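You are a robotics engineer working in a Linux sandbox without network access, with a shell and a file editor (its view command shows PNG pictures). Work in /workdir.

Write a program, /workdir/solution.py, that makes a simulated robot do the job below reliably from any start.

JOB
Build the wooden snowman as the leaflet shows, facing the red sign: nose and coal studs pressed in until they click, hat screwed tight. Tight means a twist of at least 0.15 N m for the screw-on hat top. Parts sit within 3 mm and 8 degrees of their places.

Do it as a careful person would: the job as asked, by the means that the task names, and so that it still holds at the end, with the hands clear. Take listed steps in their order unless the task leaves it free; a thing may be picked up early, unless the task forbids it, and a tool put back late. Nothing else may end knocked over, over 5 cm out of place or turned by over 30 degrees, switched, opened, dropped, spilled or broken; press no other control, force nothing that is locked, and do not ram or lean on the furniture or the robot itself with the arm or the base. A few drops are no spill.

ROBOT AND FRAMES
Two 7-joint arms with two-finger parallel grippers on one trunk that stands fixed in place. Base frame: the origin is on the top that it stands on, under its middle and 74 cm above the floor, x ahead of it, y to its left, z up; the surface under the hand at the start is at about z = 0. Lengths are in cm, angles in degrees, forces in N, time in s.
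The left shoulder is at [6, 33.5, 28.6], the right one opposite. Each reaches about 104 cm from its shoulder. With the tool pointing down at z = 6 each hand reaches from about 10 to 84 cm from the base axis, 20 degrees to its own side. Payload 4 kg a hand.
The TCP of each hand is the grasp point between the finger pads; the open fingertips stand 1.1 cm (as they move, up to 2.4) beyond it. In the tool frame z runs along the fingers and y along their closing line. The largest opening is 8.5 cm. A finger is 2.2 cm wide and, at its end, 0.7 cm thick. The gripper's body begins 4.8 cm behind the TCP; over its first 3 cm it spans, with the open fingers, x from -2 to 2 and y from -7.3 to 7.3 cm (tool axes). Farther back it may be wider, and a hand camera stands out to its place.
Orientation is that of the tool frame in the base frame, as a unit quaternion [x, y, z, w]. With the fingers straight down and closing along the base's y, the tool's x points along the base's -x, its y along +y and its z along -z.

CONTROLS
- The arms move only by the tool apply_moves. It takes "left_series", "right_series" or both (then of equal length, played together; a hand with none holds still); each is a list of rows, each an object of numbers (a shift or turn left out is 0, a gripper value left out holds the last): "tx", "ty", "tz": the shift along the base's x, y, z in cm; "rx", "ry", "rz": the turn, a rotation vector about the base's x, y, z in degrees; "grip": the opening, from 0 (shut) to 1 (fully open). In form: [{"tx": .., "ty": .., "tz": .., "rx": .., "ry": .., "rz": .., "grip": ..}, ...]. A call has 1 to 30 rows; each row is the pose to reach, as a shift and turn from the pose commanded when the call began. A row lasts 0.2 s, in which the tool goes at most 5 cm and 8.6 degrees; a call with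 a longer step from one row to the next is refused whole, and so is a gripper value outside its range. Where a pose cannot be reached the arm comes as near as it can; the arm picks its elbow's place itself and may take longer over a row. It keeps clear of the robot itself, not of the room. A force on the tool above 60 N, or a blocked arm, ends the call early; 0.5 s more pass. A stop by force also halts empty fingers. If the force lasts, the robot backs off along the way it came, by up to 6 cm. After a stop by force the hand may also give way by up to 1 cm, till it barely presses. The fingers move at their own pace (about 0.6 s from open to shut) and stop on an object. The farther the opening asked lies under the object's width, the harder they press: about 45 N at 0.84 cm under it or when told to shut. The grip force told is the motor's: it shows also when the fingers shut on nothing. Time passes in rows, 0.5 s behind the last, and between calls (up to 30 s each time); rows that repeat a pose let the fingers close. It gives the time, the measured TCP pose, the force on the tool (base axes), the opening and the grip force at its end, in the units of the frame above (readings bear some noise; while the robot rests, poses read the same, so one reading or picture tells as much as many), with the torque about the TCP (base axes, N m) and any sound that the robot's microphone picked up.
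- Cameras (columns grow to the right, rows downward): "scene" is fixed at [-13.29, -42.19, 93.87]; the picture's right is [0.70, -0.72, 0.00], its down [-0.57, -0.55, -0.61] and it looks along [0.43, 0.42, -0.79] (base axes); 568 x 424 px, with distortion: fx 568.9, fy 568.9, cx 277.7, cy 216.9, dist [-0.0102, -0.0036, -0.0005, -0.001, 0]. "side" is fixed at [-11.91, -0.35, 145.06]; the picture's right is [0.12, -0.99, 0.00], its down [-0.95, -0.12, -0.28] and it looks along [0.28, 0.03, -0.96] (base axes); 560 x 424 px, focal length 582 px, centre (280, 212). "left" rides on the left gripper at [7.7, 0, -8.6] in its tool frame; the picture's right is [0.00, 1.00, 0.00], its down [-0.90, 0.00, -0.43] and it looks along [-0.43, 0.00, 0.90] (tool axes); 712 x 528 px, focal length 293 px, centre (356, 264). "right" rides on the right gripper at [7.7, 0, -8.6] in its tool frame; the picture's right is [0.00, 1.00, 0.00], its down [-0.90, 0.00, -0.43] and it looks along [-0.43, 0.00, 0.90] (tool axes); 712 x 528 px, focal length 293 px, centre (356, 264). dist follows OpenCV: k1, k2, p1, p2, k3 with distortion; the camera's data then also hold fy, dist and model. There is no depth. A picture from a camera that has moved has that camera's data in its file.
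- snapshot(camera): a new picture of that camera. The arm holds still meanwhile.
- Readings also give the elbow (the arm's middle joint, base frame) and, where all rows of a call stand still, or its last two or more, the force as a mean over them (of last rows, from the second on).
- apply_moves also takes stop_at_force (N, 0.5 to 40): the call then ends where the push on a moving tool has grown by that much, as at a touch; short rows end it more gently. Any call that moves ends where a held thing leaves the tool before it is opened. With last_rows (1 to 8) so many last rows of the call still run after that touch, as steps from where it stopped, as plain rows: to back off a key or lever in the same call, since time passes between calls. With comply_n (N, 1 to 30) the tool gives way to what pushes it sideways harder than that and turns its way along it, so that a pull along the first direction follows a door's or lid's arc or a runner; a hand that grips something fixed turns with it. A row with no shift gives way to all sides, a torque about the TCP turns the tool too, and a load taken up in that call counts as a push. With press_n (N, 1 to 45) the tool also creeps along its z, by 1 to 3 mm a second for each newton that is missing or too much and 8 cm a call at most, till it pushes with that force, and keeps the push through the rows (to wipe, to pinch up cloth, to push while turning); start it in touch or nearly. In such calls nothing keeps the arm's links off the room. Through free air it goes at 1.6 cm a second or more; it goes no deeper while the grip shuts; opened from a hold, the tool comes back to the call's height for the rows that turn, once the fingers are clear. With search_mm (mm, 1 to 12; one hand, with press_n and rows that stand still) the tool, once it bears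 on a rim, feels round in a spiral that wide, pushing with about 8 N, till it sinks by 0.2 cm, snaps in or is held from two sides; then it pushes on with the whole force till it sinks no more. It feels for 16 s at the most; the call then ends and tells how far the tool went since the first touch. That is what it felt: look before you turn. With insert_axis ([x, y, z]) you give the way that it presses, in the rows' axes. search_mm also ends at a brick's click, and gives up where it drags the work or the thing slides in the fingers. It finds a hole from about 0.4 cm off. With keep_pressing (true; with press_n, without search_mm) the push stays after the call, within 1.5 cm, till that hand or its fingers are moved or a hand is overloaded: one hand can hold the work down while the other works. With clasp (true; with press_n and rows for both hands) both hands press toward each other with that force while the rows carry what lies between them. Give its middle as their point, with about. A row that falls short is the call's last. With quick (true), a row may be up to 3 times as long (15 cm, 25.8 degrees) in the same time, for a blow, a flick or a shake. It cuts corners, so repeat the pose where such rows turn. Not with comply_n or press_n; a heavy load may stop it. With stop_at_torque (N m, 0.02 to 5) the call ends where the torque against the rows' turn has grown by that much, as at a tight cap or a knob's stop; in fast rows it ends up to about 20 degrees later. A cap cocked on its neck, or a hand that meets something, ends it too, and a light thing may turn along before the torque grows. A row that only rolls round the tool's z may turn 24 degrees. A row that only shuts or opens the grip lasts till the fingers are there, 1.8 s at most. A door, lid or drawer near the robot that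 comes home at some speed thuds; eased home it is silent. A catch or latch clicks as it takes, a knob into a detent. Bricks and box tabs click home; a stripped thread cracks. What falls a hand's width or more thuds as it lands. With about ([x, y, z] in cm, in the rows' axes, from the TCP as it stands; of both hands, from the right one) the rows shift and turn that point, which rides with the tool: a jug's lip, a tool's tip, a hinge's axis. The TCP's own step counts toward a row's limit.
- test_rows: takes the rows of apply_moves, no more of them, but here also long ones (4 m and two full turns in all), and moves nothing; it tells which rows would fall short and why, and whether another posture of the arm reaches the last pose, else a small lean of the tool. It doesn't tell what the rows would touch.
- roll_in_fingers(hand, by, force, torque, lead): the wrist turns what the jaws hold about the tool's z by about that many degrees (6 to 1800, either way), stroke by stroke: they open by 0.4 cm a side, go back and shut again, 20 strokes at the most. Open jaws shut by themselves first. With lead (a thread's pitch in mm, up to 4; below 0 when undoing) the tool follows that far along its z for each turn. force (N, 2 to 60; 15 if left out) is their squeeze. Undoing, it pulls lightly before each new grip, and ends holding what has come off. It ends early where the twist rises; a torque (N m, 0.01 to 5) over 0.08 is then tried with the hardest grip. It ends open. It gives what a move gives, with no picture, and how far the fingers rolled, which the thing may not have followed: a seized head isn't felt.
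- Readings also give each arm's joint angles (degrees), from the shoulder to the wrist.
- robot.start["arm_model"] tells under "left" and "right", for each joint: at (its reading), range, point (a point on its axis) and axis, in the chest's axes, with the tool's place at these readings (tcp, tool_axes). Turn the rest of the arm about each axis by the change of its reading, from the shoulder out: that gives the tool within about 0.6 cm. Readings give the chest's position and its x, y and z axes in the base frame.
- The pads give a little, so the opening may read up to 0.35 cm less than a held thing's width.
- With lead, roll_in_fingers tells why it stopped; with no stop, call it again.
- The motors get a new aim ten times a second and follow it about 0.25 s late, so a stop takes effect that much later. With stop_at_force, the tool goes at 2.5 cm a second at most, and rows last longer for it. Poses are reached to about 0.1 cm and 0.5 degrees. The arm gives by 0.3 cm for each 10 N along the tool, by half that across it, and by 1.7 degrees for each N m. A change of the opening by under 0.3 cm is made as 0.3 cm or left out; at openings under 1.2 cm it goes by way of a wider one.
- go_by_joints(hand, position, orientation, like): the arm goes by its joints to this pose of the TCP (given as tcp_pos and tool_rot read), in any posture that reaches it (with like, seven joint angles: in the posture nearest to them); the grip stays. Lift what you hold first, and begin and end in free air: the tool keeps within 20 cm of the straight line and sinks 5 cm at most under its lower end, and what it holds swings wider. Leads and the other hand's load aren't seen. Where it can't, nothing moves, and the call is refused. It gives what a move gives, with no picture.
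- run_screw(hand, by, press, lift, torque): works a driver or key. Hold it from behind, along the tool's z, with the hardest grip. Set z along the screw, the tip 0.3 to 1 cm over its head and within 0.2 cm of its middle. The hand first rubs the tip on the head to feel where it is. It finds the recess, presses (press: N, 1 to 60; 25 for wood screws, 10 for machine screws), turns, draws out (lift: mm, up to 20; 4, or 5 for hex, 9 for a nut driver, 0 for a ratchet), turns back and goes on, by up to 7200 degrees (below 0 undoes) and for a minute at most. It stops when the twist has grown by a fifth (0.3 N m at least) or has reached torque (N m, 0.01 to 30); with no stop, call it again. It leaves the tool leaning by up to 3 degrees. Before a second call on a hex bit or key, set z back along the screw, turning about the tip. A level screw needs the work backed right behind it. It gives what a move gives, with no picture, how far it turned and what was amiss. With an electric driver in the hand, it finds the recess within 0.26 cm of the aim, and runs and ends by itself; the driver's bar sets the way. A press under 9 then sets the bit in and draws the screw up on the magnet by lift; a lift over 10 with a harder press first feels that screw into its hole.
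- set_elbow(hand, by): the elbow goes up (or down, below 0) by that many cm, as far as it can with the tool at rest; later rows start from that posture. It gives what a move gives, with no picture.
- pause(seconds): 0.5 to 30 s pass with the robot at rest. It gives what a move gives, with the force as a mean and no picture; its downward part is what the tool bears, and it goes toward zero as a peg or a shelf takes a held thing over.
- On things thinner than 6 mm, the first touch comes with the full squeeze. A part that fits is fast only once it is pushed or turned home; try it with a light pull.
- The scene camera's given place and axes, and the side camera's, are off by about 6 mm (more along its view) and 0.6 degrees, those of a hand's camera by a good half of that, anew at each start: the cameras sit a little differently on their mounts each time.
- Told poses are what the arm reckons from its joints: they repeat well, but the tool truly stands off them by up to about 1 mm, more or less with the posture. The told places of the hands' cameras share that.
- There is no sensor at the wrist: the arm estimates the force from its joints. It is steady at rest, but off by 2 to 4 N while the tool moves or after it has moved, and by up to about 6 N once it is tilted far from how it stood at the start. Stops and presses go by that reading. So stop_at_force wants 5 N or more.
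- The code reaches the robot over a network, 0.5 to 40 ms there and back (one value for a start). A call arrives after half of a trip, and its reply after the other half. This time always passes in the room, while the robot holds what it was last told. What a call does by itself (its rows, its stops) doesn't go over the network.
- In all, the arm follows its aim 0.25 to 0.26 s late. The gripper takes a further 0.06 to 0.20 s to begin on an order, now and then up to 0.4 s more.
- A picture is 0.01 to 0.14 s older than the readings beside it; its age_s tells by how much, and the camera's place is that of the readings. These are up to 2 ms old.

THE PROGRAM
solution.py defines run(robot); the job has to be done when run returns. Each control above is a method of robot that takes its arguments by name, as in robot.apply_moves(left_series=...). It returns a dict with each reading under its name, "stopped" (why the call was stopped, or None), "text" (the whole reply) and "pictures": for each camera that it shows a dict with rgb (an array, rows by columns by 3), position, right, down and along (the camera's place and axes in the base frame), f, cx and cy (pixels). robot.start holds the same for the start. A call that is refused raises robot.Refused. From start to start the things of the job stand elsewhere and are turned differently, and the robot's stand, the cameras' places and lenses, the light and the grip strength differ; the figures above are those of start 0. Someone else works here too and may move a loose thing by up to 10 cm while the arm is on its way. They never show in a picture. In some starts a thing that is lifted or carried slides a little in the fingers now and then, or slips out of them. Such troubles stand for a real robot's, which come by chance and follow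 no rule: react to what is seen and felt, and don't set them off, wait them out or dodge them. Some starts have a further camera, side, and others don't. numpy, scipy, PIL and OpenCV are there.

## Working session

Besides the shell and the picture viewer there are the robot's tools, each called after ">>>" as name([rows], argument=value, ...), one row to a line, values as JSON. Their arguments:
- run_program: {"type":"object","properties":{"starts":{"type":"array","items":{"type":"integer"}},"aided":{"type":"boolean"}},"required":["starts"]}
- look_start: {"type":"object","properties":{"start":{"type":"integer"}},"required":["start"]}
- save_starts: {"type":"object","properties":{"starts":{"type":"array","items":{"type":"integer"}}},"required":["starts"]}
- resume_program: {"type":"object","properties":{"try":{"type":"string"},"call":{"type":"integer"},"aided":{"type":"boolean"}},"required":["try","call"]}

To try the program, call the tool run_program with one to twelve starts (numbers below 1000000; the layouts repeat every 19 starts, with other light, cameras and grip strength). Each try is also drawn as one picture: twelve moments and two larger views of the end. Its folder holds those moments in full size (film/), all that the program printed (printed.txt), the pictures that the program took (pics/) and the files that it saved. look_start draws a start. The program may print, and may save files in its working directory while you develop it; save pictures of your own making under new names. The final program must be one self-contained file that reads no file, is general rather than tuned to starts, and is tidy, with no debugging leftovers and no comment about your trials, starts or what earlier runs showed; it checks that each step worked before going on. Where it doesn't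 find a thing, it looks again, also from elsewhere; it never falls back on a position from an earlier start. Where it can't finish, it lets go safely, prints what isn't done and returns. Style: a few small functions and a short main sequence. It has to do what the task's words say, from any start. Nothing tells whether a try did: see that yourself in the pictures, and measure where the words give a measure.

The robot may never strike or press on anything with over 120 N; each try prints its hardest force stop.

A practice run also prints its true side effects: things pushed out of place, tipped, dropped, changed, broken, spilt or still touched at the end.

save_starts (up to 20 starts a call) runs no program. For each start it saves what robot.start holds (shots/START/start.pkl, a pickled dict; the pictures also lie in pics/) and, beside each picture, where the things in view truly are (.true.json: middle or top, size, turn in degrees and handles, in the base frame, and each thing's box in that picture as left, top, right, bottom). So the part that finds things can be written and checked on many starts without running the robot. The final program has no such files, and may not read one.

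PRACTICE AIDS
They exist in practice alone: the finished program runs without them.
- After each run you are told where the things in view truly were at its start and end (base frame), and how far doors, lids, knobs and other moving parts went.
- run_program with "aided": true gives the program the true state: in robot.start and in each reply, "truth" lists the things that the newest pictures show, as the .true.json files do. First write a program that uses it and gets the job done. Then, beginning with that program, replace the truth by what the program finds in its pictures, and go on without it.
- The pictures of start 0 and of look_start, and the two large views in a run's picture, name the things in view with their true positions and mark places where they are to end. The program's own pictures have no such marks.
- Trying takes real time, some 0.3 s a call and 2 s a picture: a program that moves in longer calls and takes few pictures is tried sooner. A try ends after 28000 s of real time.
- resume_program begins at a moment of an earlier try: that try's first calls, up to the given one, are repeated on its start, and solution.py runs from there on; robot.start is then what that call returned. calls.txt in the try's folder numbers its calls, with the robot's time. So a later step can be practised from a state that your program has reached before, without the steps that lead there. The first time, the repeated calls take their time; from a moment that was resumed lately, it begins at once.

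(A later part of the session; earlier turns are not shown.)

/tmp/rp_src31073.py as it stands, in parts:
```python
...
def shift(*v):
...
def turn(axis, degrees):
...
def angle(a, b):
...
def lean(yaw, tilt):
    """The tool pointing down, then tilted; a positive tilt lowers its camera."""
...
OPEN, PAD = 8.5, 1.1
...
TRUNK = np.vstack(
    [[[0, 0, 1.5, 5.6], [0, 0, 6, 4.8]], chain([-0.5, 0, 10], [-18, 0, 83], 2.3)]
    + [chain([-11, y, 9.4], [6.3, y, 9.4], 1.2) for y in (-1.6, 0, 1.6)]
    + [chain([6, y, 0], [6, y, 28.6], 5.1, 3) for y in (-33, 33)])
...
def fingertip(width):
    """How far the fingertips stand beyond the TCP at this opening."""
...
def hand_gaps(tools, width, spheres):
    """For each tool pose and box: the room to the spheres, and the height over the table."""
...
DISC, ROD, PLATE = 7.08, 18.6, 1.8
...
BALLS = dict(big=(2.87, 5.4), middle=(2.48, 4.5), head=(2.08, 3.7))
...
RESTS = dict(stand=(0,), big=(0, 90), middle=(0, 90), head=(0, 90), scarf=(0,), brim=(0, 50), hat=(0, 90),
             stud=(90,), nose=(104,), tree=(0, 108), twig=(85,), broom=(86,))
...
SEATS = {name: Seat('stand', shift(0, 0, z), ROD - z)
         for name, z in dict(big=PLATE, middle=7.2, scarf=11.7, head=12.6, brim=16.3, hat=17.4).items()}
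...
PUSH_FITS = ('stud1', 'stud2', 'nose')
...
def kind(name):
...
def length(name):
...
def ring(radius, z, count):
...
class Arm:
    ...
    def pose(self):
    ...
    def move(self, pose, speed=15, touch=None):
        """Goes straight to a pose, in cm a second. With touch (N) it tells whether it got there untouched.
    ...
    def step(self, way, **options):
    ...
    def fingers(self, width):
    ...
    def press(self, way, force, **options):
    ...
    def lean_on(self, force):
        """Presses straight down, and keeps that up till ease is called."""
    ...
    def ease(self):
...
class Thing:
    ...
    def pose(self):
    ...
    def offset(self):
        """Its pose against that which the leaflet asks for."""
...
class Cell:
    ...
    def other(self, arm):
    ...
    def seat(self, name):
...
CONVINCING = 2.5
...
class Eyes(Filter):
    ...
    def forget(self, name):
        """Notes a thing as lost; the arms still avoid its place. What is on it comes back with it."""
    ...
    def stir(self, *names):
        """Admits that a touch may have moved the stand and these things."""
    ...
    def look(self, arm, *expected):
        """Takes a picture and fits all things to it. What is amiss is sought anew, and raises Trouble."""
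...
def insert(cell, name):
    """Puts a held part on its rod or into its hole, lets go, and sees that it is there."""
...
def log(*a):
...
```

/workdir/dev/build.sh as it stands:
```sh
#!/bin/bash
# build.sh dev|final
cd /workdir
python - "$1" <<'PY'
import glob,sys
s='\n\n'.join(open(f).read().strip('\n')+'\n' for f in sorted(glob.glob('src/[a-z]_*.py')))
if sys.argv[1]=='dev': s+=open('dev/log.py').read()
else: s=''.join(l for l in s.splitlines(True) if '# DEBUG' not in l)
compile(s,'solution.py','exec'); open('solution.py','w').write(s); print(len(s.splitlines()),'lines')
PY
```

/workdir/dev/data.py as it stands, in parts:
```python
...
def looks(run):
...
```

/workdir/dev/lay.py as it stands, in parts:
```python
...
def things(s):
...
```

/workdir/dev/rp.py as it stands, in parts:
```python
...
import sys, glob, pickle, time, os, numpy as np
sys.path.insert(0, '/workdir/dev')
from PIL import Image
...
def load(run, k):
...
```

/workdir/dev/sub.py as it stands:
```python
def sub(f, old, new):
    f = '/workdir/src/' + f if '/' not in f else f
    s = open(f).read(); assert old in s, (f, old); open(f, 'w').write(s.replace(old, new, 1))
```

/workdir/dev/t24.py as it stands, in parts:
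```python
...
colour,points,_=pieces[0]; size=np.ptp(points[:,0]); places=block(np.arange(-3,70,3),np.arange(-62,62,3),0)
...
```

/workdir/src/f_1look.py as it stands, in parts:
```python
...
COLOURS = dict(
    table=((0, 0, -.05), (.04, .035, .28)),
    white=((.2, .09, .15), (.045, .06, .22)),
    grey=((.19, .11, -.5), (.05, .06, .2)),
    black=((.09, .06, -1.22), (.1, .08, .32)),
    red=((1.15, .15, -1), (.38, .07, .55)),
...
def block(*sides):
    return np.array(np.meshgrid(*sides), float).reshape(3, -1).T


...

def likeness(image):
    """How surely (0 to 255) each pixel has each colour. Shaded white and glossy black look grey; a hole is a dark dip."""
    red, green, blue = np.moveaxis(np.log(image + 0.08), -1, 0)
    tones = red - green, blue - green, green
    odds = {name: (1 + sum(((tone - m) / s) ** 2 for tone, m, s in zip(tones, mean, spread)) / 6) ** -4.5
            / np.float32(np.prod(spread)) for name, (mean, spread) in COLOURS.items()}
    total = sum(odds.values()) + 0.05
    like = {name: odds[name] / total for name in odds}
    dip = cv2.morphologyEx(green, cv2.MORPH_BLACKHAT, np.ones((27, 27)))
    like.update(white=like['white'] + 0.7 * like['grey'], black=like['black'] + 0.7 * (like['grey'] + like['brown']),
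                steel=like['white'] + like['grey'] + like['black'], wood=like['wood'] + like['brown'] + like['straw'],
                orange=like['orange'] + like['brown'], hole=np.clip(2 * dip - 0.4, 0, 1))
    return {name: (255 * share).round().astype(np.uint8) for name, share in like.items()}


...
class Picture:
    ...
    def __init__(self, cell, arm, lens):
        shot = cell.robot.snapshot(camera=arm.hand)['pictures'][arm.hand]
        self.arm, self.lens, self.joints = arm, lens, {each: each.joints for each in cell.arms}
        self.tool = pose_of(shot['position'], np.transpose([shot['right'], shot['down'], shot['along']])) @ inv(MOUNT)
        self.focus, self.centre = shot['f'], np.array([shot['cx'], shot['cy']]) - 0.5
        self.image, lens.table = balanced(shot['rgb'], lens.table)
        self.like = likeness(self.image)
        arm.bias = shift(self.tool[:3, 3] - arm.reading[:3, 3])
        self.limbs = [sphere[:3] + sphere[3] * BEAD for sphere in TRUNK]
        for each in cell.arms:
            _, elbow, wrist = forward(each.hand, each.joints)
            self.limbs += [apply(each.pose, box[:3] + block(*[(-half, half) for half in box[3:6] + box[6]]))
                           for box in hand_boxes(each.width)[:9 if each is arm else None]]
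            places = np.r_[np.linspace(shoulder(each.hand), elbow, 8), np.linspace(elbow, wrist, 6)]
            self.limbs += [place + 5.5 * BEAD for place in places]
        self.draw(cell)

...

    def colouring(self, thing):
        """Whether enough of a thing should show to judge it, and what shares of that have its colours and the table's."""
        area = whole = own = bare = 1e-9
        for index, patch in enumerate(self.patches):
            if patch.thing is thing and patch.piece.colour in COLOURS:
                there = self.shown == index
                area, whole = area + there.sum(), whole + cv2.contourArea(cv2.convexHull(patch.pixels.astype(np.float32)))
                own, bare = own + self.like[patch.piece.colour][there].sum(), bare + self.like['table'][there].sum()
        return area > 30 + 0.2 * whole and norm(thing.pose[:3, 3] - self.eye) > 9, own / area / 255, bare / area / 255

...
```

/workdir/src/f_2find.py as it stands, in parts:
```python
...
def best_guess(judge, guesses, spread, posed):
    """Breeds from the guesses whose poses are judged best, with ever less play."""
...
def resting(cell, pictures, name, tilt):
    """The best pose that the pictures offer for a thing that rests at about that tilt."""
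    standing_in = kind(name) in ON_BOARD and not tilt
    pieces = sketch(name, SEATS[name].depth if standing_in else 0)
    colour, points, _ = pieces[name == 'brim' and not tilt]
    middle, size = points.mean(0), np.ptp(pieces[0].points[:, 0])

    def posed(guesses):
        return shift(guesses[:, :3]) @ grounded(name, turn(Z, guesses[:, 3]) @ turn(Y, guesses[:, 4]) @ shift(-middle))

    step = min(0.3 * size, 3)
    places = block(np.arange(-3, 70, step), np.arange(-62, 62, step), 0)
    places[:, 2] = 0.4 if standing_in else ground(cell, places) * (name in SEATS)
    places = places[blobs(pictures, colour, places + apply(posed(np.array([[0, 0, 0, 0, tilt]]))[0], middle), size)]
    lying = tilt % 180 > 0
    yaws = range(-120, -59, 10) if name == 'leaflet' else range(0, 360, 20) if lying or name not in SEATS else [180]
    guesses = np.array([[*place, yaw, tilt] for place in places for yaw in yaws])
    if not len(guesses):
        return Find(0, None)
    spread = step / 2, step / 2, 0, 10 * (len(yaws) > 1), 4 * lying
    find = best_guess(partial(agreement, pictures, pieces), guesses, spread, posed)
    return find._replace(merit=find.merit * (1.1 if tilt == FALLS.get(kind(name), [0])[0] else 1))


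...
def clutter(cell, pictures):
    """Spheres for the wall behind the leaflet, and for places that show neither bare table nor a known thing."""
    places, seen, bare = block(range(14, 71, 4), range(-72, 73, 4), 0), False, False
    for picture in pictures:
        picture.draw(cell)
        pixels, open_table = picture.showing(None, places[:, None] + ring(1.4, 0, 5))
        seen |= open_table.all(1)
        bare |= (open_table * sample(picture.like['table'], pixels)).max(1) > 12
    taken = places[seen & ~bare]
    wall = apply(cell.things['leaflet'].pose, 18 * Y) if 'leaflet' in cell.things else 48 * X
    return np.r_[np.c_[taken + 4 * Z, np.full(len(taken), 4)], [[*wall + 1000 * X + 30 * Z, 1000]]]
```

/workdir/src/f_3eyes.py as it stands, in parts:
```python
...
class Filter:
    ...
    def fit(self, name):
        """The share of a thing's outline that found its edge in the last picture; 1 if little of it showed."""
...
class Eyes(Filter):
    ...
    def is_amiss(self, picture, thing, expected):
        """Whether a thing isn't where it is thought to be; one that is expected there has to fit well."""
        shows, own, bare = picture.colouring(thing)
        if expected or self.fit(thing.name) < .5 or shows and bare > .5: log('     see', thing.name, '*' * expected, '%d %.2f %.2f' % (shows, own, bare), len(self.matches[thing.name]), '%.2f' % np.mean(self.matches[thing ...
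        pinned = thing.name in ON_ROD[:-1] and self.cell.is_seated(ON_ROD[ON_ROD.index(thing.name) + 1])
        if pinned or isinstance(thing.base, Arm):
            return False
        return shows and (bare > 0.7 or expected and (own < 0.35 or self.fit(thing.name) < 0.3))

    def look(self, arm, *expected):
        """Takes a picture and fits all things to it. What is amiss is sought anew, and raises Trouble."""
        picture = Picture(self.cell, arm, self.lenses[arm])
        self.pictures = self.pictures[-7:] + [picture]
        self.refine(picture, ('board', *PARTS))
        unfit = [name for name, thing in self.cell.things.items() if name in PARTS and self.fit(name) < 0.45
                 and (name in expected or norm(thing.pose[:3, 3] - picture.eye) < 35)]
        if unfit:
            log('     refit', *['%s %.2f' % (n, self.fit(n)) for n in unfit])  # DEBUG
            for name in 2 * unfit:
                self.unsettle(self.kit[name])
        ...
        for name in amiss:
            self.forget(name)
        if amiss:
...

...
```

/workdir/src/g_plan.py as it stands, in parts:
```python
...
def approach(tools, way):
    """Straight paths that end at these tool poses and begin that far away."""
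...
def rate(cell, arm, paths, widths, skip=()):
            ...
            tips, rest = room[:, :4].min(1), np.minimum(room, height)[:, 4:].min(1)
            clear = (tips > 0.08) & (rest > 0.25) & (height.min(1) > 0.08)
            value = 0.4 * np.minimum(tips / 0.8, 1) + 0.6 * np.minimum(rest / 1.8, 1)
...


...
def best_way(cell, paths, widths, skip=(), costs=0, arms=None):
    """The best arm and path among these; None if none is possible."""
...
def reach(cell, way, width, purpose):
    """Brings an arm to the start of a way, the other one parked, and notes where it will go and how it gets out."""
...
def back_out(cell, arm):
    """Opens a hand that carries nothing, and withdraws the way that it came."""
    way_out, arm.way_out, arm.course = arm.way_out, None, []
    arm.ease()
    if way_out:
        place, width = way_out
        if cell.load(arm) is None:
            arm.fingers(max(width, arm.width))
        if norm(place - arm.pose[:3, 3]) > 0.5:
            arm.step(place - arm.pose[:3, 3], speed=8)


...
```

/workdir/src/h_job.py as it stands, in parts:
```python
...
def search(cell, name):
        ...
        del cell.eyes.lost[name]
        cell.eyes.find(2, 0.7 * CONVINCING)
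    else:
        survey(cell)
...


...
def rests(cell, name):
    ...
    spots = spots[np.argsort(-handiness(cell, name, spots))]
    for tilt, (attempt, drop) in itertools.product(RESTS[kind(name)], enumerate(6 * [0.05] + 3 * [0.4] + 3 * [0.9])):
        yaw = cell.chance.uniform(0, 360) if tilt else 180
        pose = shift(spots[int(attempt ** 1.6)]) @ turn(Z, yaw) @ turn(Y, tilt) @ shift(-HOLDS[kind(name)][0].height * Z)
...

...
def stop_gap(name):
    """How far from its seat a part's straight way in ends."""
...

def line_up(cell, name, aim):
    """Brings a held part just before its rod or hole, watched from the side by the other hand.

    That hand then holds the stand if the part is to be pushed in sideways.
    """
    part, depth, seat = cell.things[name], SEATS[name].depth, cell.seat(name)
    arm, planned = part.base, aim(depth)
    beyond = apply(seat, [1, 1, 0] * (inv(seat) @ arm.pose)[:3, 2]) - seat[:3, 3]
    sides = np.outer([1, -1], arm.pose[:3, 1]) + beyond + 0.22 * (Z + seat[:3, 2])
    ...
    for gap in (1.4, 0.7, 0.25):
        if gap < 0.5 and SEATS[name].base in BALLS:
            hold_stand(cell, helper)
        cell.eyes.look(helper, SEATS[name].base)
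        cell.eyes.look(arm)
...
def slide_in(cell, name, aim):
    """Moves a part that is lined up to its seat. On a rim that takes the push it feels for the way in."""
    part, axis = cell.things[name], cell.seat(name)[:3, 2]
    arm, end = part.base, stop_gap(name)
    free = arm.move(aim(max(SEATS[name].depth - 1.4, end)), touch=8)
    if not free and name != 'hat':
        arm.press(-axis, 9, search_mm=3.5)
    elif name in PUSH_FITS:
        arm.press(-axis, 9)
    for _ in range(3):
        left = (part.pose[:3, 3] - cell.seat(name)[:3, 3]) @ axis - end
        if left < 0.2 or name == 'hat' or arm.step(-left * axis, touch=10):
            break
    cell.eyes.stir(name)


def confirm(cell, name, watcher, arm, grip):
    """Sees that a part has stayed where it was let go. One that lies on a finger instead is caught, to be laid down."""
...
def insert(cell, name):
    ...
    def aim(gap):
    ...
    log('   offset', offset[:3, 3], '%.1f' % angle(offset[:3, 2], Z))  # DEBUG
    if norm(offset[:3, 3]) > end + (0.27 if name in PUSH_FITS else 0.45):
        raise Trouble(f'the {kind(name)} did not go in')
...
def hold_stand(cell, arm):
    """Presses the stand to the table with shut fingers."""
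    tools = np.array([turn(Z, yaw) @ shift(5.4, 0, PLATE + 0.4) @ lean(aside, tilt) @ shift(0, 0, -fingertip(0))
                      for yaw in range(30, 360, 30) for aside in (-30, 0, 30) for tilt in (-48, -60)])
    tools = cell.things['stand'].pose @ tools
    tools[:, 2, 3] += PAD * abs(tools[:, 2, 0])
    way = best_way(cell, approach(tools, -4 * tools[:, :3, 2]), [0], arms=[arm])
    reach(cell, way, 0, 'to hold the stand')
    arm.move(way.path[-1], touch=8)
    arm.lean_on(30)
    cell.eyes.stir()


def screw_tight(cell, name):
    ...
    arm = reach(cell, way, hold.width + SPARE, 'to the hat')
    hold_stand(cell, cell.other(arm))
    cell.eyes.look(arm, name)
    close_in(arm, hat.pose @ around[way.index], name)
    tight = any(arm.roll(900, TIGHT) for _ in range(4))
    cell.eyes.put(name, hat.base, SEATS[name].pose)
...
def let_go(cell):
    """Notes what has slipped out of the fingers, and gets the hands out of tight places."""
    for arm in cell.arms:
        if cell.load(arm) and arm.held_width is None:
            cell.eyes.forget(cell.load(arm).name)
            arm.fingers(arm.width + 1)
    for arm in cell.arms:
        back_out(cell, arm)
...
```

```bash
cd /workdir/dev; export OMP_NUM_THREADS=1; cat > /tmp/p1.py <<'EOF'
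import sys; sys.path.insert(0,'/workdir/dev')
from sub import sub
# glare
sub('f_1look.py','''def likeness(image):
    """How surely (0 to 255) each pixel has each colour. Shaded white and glossy black look grey; a hole is a dark dip."""
    red, green, blue = np.moveaxis(np.log(image + 0.08), -1, 0)
    tones = red - green, blue - green, green
    odds = {name: (1 + sum(((tone - m) / s) ** 2 for tone, m, s in zip(tones, mean, spread)) / 6) ** -4.5
            / np.float32(np.prod(spread)) for name, (mean, spread) in COLOURS.items()}
''','''def likeness(image, glare):
    """How surely (0 to 255) each pixel has each colour; in a glare it may be redder than it looks.

    Shaded white and glossy black look grey, and a hole is a dark dip.
    """
    red, green, blue = np.moveaxis(np.log(image + 0.08), -1, 0)
    odds = {}
    for name, (mean, spread) in COLOURS.items():
        tones = np.where(glare, np.maximum(red - green, mean[0]), red - green), blue - green, green
        misfit = sum(((tone - m) / s) ** 2 for tone, m, s in zip(tones, mean, spread))
        odds[name] = (1 + misfit / 6) ** -4.5 / np.float32(np.prod(spread))
''')
sub('f_1look.py',"self.like = likeness(self.image)","self.like = likeness(self.image, shot['rgb'][..., 0] >= 250)")
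sub('f_1look.py','''    def colouring(self, thing):''','''    def colouring(self, thing, colours=tuple(COLOURS)):''')
sub('f_1look.py','''patch.thing is thing and patch.piece.colour in COLOURS:''','''patch.thing is thing and patch.piece.colour in colours:''')
# stand yaw
sub('f_2find.py','''    find = best_guess(partial(agreement, pictures, pieces), guesses, spread, posed)
''','''    judge = partial(agreement, pictures, pieces)
    find = best_guess(judge, guesses, spread, posed)
    if name == 'stand':
        find = best_guess(judge, block(*find.pose[:2, 3], 0, range(0, 360, 5), 0), (.3, .3, 0, 5, 0), posed)
''')
sub('f_3eyes.py','''        return shows and (bare > 0.7 or expected and (own < 0.35 or self.fit(thing.name) < 0.3))
''','''        sign_shows, red, _ = picture.colouring(thing, ['red'] * (thing.name == 'stand'))
        unlike = own < 0.35 or self.fit(thing.name) < 0.3 or sign_shows and red < 0.15
        return shows and (bare > 0.7 or expected and unlike)
''')
sub('f_3eyes.py','''        self.pictures = self.pictures[-7:] + [picture]
''','''        self.pictures = self.pictures[-7:] + [picture]
        expected += ('stand',) * any(map(self.cell.is_seated, expected))
''')
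sub('f_2find.py','''    places, seen, bare = block(range(14, 71, 4), range(-72, 73, 4), 0), False, False''','''    places, seen, bare = block(range(14, 71, 2), range(-72, 73, 2), 0), False, False''')
sub('f_2find.py','''ring(1.4, 0, 5))''','''ring(1.2, 0, 5))''')
sub('f_2find.py','''    taken = places[seen & ~bare]
''','''    taken = places[seen & ~bare]
    taken = taken[np.unique(taken // 4, axis=0, return_index=True)[1]]
''')
EOF
python /tmp/p1.py; cat t8.py; python t24.py 026:312 | tail -4; python t24.py 026:319 | tail -4
```

```text
from rp import *
for run in sys.argv[1:]:
    cell,d,arm=cell_at(run,1)
    for k in range(1,7):
        d=load(run,k); cell.eyes.look(feed(cell,d))
    log=lambda *a: print(*a[1:],end=' | ')
    import rp; rp.log=log
    cell.eyes.find(6); print(); print({n:(round(float(norm(e[0])),2),round(float(e[1]))) for n,e in errors(cell,d['reply']['truth']).items()}, cell.eyes.lost)
    for n in ('stud1','nose','hat','twig1','scarf','brim'): print(locate(cell,cell.eyes.pictures[-6:],n,False).pose[:3,3])
    print()
0.2 [8.4  6.91 5.44 5.59 6.13 6.1  5.97 6.07 5.48 5.26 5.44 6.45]
  wood [7.99] red [ 4.04  0.48 -2.6  -2.54 -2.4  -2.33 -2.29 -2.38 -2.6  -2.71 -2.73  0.33]
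0.05 [5.45 3.98 2.83 3.42 3.55 3.27 4.06 3.75 2.97 3.1  3.21 3.64]
  wood [5.66] red [ 1.8  -0.34 -2.56 -2.56 -2.4  -2.34 -2.28 -2.39 -2.62 -2.71 -2.7  -0.4 ]
0.2 [9.64 6.81 5.5  5.36 5.76 5.7  5.43 6.   5.59 5.31 5.78 6.29]
  wood [8.41] red [ 5.88 -0.98 -2.6  -3.06 -3.04 -3.01 -2.98 -3.   -3.04 -3.08 -3.   -0.91]
0.05 [8.38 6.19 5.69 5.77 5.49 5.73 5.85 5.64 5.63 5.6  5.53 5.92]
  wood [8.41] red [ 3.04 -1.95 -2.67 -3.06 -3.04 -3.01 -2.99 -3.   -3.04 -3.08 -3.05 -1.84]Traceback (most recent call last):
  File "/workdir/dev/t24.py", line 10, in <module>
    f=resting(cell,pics,'stand',0); print(f.merit,f.pose[:3,3],heading(f.pose[:,0]),T[:3,3],heading(T[:,0]))
  File "/tmp/rp_src31152.py", line 841, in resting
    find = best_guess(judge, block(*find.pose[:2, 3], 0, range(0, 360, 5), 0), (.3, .3, 0, 5, 0), posed)
  File "/tmp/rp_src31152.py", line 789, in best_guess
    merit = judge(posed(guesses), play)
                  ~~~~~^^^^^^^^^
  File "/tmp/rp_src31152.py", line 826, in posed
    return shift(guesses[:, :3]) @ grounded(name, turn(Z, guesses[:, 3]) @ turn(Y, guesses[:, 4]) @ shift(-middle))
                                                          ~~~~~~~^^^^^^
IndexError: index 3 is out of bounds for axis 1 with size 3
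Traceback (most recent call last):
  File "/workdir/dev/t24.py", line 10, in <module>
    f=resting(cell,pics,'stand',0); print(f.merit,f.pose[:3,3],heading(f.pose[:,0]),T[:3,3],heading(T[:,0]))
  File "/tmp/rp_src31154.py", line 841, in resting
    find = best_guess(judge, block(*find.pose[:2, 3], 0, range(0, 360, 5), 0), (.3, .3, 0, 5, 0), posed)
  File "/tmp/rp_src31154.py", line 789, in best_guess
    merit = judge(posed(guesses), play)
                  ~~~~~^^^^^^^^^
  File "/tmp/rp_src31154.py", line 826, in posed
    return shift(guesses[:, :3]) @ grounded(name, turn(Z, guesses[:, 3]) @ turn(Y, guesses[:, 4]) @ shift(-middle))
                                                          ~~~~~~~^^^^^^
IndexError: index 3 is out of bounds for axis 1 with size 3
```

```bash
cd /workdir/dev; export OMP_NUM_THREADS=1; cat > /tmp/p2.py <<'EOF'
import sys; sys.path.insert(0,'/workdir/dev')
from sub import sub
sub('f_1look.py',".reshape(3, -1).T",".reshape(len(sides), -1).T")
sub('g_plan.py',"(rest > 0.25)","(rest > 0.15)")
sub('g_plan.py','''    """Opens a hand that carries nothing, and withdraws the way that it came."""
    way_out, arm.way_out, arm.course = arm.way_out, None, []
    arm.ease()
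    if way_out:
        place, width = way_out
        if cell.load(arm) is None:
            arm.fingers(max(width, arm.width))
        if norm(place - arm.pose[:3, 3]) > 0.5:
            arm.step(place - arm.pose[:3, 3], speed=8)
''','''    """Withdraws a hand the way that it came, opened unless it carries something. A load that sticks is let go."""
    (place, width), arm.way_out, arm.course = arm.way_out or (None, 0), None, []
    arm.ease()
    if place is None or cell.load(arm) and any(arm.step(place - arm.pose[:3, 3], touch=9) for _ in range(2)):
        return
    if cell.load(arm):
        cell.eyes.forget(cell.load(arm).name)
    arm.fingers(max(width, arm.width))
    if norm(place - arm.pose[:3, 3]) > 0.5:
        arm.step(place - arm.pose[:3, 3], speed=8)
''')
sub('h_job.py','''    for arm in cell.arms:
        back_out(cell, arm)


def build''','''    for arm in sorted(cell.arms, key=lambda arm: arm.leaning):
        back_out(cell, arm)


def build''')
sub('h_job.py','''    """Brings a held part just before its rod or hole, watched from the side by the other hand.

    That hand then holds the stand if the part is to be pushed in sideways.
    """
''','''    """Brings a held part just before its rod or hole, watched from the side by the other hand."""
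''')
sub('h_job.py','''        if gap < 0.5 and SEATS[name].base in BALLS:
            hold_stand(cell, helper)
''','')
sub('h_job.py','''    arm, end = part.base, stop_gap(name)
    free = arm.move(aim(max(SEATS[name].depth - 1.4, end)), touch=8)
    if not free and name != 'hat':
        arm.press(-axis, 9, search_mm=3.5)
    elif name in PUSH_FITS:
        arm.press(-axis, 9)
    for _ in range(3):
        left = (part.pose[:3, 3] - cell.seat(name)[:3, 3]) @ axis - end
        if left < 0.2 or name == 'hat' or arm.step(-left * axis, touch=10):
            break
    cell.eyes.stir(name)
''','''    arm, end = part.base, stop_gap(name)

    def left():
        return (part.pose[:3, 3] - cell.seat(name)[:3, 3]) @ axis - end

    free = arm.move(aim(max(SEATS[name].depth - 1.4, end)), touch=8)
    if name != 'hat' and not free and left() > 0.3:
        arm.press(-axis, 9, search_mm=3.5)
    elif name in PUSH_FITS:
        arm.press(-axis, 9)
    for _ in range(3):
        if left() < 0.2 or name == 'hat' or arm.step(-left() * axis, touch=10):
            break
''')
sub('h_job.py','''    line_up(cell, name, aim)
    slide_in(cell, name, aim)
    cell.eyes.look(helper)
    offset''','''    line_up(cell, name, aim)
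    if seat.base in BALLS:
        hold_stand(cell, helper)
    slide_in(cell, name, aim)
    if seat.base not in BALLS:
        cell.eyes.stir(name)
        cell.eyes.look(helper)
    offset''')
sub('h_job.py','''    if norm(offset[:3, 3]) > end + (0.27 if name in PUSH_FITS else 0.45):''','''    if norm(offset[:3, 3] - end * Z) > 0.45:''')
sub('h_job.py','''    """Presses the stand to the table with shut fingers."""
    tools = np.array([turn(Z, yaw) @ shift(5.4, 0, PLATE + 0.4) @ lean(aside, tilt) @ shift(0, 0, -fingertip(0))
                      for yaw in range(30, 360, 30) for aside in (-30, 0, 30) for tilt in (-48, -60)])
    tools = cell.things['stand'].pose @ tools
    tools[:, 2, 3] += PAD * abs(tools[:, 2, 0])
    way = best_way(cell, approach(tools, -4 * tools[:, :3, 2]), [0], arms=[arm])
    reach(cell, way, 0, 'to hold the stand')
    arm.move(way.path[-1], touch=8)
    arm.lean_on(30)
    cell.eyes.stir()
''','''    """Presses the stand to the table with the edge of shut fingers: by the hat once that is tight, else by the disc."""
    on_disc = [turn(Z, yaw) @ shift(4.7, 0, PLATE) @ lean(aside, tilt)
               for yaw in range(30, 360, 30) for aside in (-30, 0, 30) for tilt in (-48, -60)]
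    on_hat = [SEATS['hat'].pose @ shift(length('hat') * Z) @ lean(yaw, tilt)
              for yaw in range(0, 360, 15) for tilt in (-50, -35, -20, 0, 20, 35)]
    tools = cell.things['stand'].pose @ shift(0.4 * Z) @ np.array(on_disc + on_hat * ('hat' in cell.fastened))
    tools = tools @ shift(np.outer(np.sign(tools[:, 2, 0].round(1)), PAD * X) - fingertip(0) * Z)
    way = best_way(cell, approach(tools, -4 * tools[:, :3, 2]), [0], costs=tools[:, 2, 3] < 10, arms=[arm])
    reach(cell, way, 0, 'to hold the stand')
    arm.move(way.path[-1], touch=8)
    arm.lean_on(25)
''')
sub('h_job.py','''    hold_stand(cell, cell.other(arm))
    cell.eyes.look(arm, name)
''','''    hold_stand(cell, cell.other(arm))
    cell.eyes.stir()
    cell.eyes.look(arm, name)
''')
sub('h_job.py','''        cell.eyes.find(2, 0.7 * CONVINCING)
''','''        cell.eyes.find(2, max(0.7 - 0.1 * cell.setbacks[name], 0.4) * CONVINCING)
''')
EOF
python /tmp/p2.py;  python t24.py 026:312 | tail -2; python t24.py 026:319 | tail -2; python - <<'EOF'
import sys; sys.path.insert(0,'/workdir/dev')
from rp import *
for t in (-48,20):
    T=lean(0,t); print(T[:3,0],T[:3,2]); T=T@shift(np.sign(T[2,0])*PAD*X-fingertip(0)*Z); print(hand_gaps((shift(0,0,1)@T)[None],0,TRUNK+99)[1][0,:4])
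EOF
```

```text
7.418624435094711 [13.83 10.72  0.  ] -7.839759992312425 [13.6 10.9  0. ] -6.000000000000001
70 [[33.0, -14.0], [33.0, -17.0], [15.0, 10.0], [36.0, -11.0], [15.0, 13.0], [15.0, 7.0], [12.0, 10.0], [12.0, 13.0], [15.0, 16.0], [33.0, -20.0], [12.0, 7.0], [33.0, -11.0]] 1.6643316977093243
10.767807502293259 [34.34 -4.27  0.  ] -178.41456102669554 [34.2 -4.1  0. ] -179.0
51 [[36.0, -5.0], [39.0, -38.0], [33.0, -2.0], [39.0, -32.0], [39.0, -5.0], [42.0, -32.0], [33.0, 1.0], [33.0, -5.0], [39.0, -41.0], [39.0, -35.0], [36.0, -32.0], [39.0, -8.0]] 1.5000000000000024
[-0.67  0.    0.74] [-0.74  0.   -0.67]
[1.   1.   1.48 1.48]
[-0.94  0.   -0.34] [ 0.34  0.   -0.94]
[1.  1.  1.6 1.6]
```

```bash
cd /workdir/dev; export OMP_NUM_THREADS=1; cat > /tmp/p3.py <<'EOF'
import sys; sys.path.insert(0,'/workdir/dev')
from sub import sub
sub('h_job.py',"shift(4.7, 0, PLATE)","shift(6.1, 0, PLATE)")
sub('h_job.py','''    for tilt, (attempt, drop) in itertools.product(RESTS[kind(name)], enumerate(6 * [0.05] + 3 * [0.4] + 3 * [0.9])):
''','''    tilts = *RESTS[kind(name)], round(angle(cell.things[name].pose[:3, 2], Z), -1)
    for tilt, (attempt, drop) in itertools.product(dict.fromkeys(tilts), enumerate(6 * [0.05] + 3 * [0.4] + 3 * [0.9])):
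''')
EOF
python /tmp/p3.py; (python dry.py 9 11 > /tmp/d1.txt 2>&1 &) ; python dry.py 13 6; sleep 5; cat /tmp/d1.txt; grep -h 'to hold the stand' /tmp/dry_9.txt /tmp/dry_13.txt; python t8.py 026:319 026:312 2>&1 | cut -c1-600 | grep -v '^\['
```

```text
== layout 13
the snowman is built
   sim 1054 cpu 58 aside {'big': 1, 'stand': 1} unreach 0 trees 2 pics 139 high []
== layout 6
the snowman is built
   sim 1156 cpu 54 aside {'stud1': 1, 'tree': 1, 'stud2': 1, 'stand': 1} unreach 0 trees 1 pics 143 high ['stand29', 'head29']
== layout 9
the snowman is built
   sim 1038 cpu 54 aside {'stand': 1} unreach 0 trees 4 pics 137 high ['tree52']
== layout 11
the snowman is built
   sim 1112 cpu 50 aside {'stand': 1, 'nose': 1} unreach 0 trees 2 pics 139 high ['tree29']
   way to hold the stand right -0.18 z [-0.25  0.7  -0.67] x [-0.23  0.63  0.74]
   way to hold the stand right -0.3 z [-0.3   0.81 -0.5 ] x [-0.17  0.47  0.87]
   way to hold the stand left 0.85 z [ 0.05 -0.57 -0.82] x [-0.07  0.82 -0.57]
   way to hold the stand left 0.89 z [ 0.03 -0.34 -0.94] x [-0.08  0.94 -0.34]
   way to hold the stand left 0.86 z [ 0.05 -0.57 -0.82] x [-0.07  0.82 -0.57]
   way to hold the stand left 0.89 z [ 0.12 -0.32 -0.94] x [ 0.32 -0.88  0.34]
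   way to hold the stand right 0.86 z [-0.05  0.57 -0.82] x [ 0.07 -0.82 -0.57]
   way to hold the stand right -0.2 z [-0.25  0.7  -0.67] x [-0.23  0.63  0.74]
   way to hold the stand right -0.29 z [-0.25  0.7  -0.67] x [-0.23  0.63  0.74]
   way to hold the stand left 0.83 z [-0.37 -0.44 -0.82] x [-0.53 -0.63  0.57]
   way to hold the stand left 0.85 z [-0.57 -0.05 -0.82] x [ 0.82  0.07 -0.57]
   way to hold the stand left 0.89 z [ 0.12 -0.32 -0.94] x [-0.32  0.88 -0.34]
   way to hold the stand left 0.87 z [ 0.  0. -1.] x [-0.42 -0.91 -0.  ]
   way to hold the stand right 0.84 z [-0.33  0.47 -0.82] x [-0.47  0.67  0.57]
stand 10.8 | board 13.1 | leaflet 14.9 | big 7.0 | middle 4.0 | head 6.5 | middle 4.0 | head 6.7 | middle 5.8 | brim 5.1 2.2 -0.6 0.4 | scarf 7.2 3.1 | hat 4.3 3.3 | tree 5.7 2.9 2.3 | broom 3.4 0.6 | twig1 3.4 0.8 | twig2 3.2 -0.1 | nose 4.2 3.6 0.6 | stud1 3.2 2.8 1.0 | stud2 3.2 2.7 1.1 | 
{'stand': (0.11, 0), 'big': (0.07, -20), 'head': (0.06, 2), 'middle': (0.06, -18), 'brim': (0.13, 0), 'scarf': (0.09, 0), 'hat': (0.07, 0), 'tree': (0.06, 0), 'broom': (0.32, 0), 'twig1': (0.13, 0), 'twig2': (0.18, 0), 'nose': (0.15, -3), 'stud1': (0.06, -3), 'stud2': (0.08, -2)} {}
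stud1 1.7 1.5 0.4 | [66.08 37.97  1.06]
nose 2.6 2.6 0.8 | [60.69 34.55  1.4 ]
hat 1.6 1.7 | [65.82 39.98  1.58]
twig1 0.0 -1.0 | Traceback (most recent call last):
  File "/workdir/dev/t8.py", line 9, in <module>
    for n in ('stud1','nose','hat','twig1','scarf','brim'): print(locate(cell,cell.eyes.pictures[-6:],n,False).pose[:3,3])
                                                                  ~~~~~~~~~~~~~~~~~~~~~~~~~~~~~~~~~~~~~~~~~~~~~~~~~^^^^^^
TypeError: 'NoneType' object is not subscriptable
```

```bash
cd /workdir; dev/build.sh dev; cp solution.py /tmp/solution_027.py
```

```text
2047 lines
```

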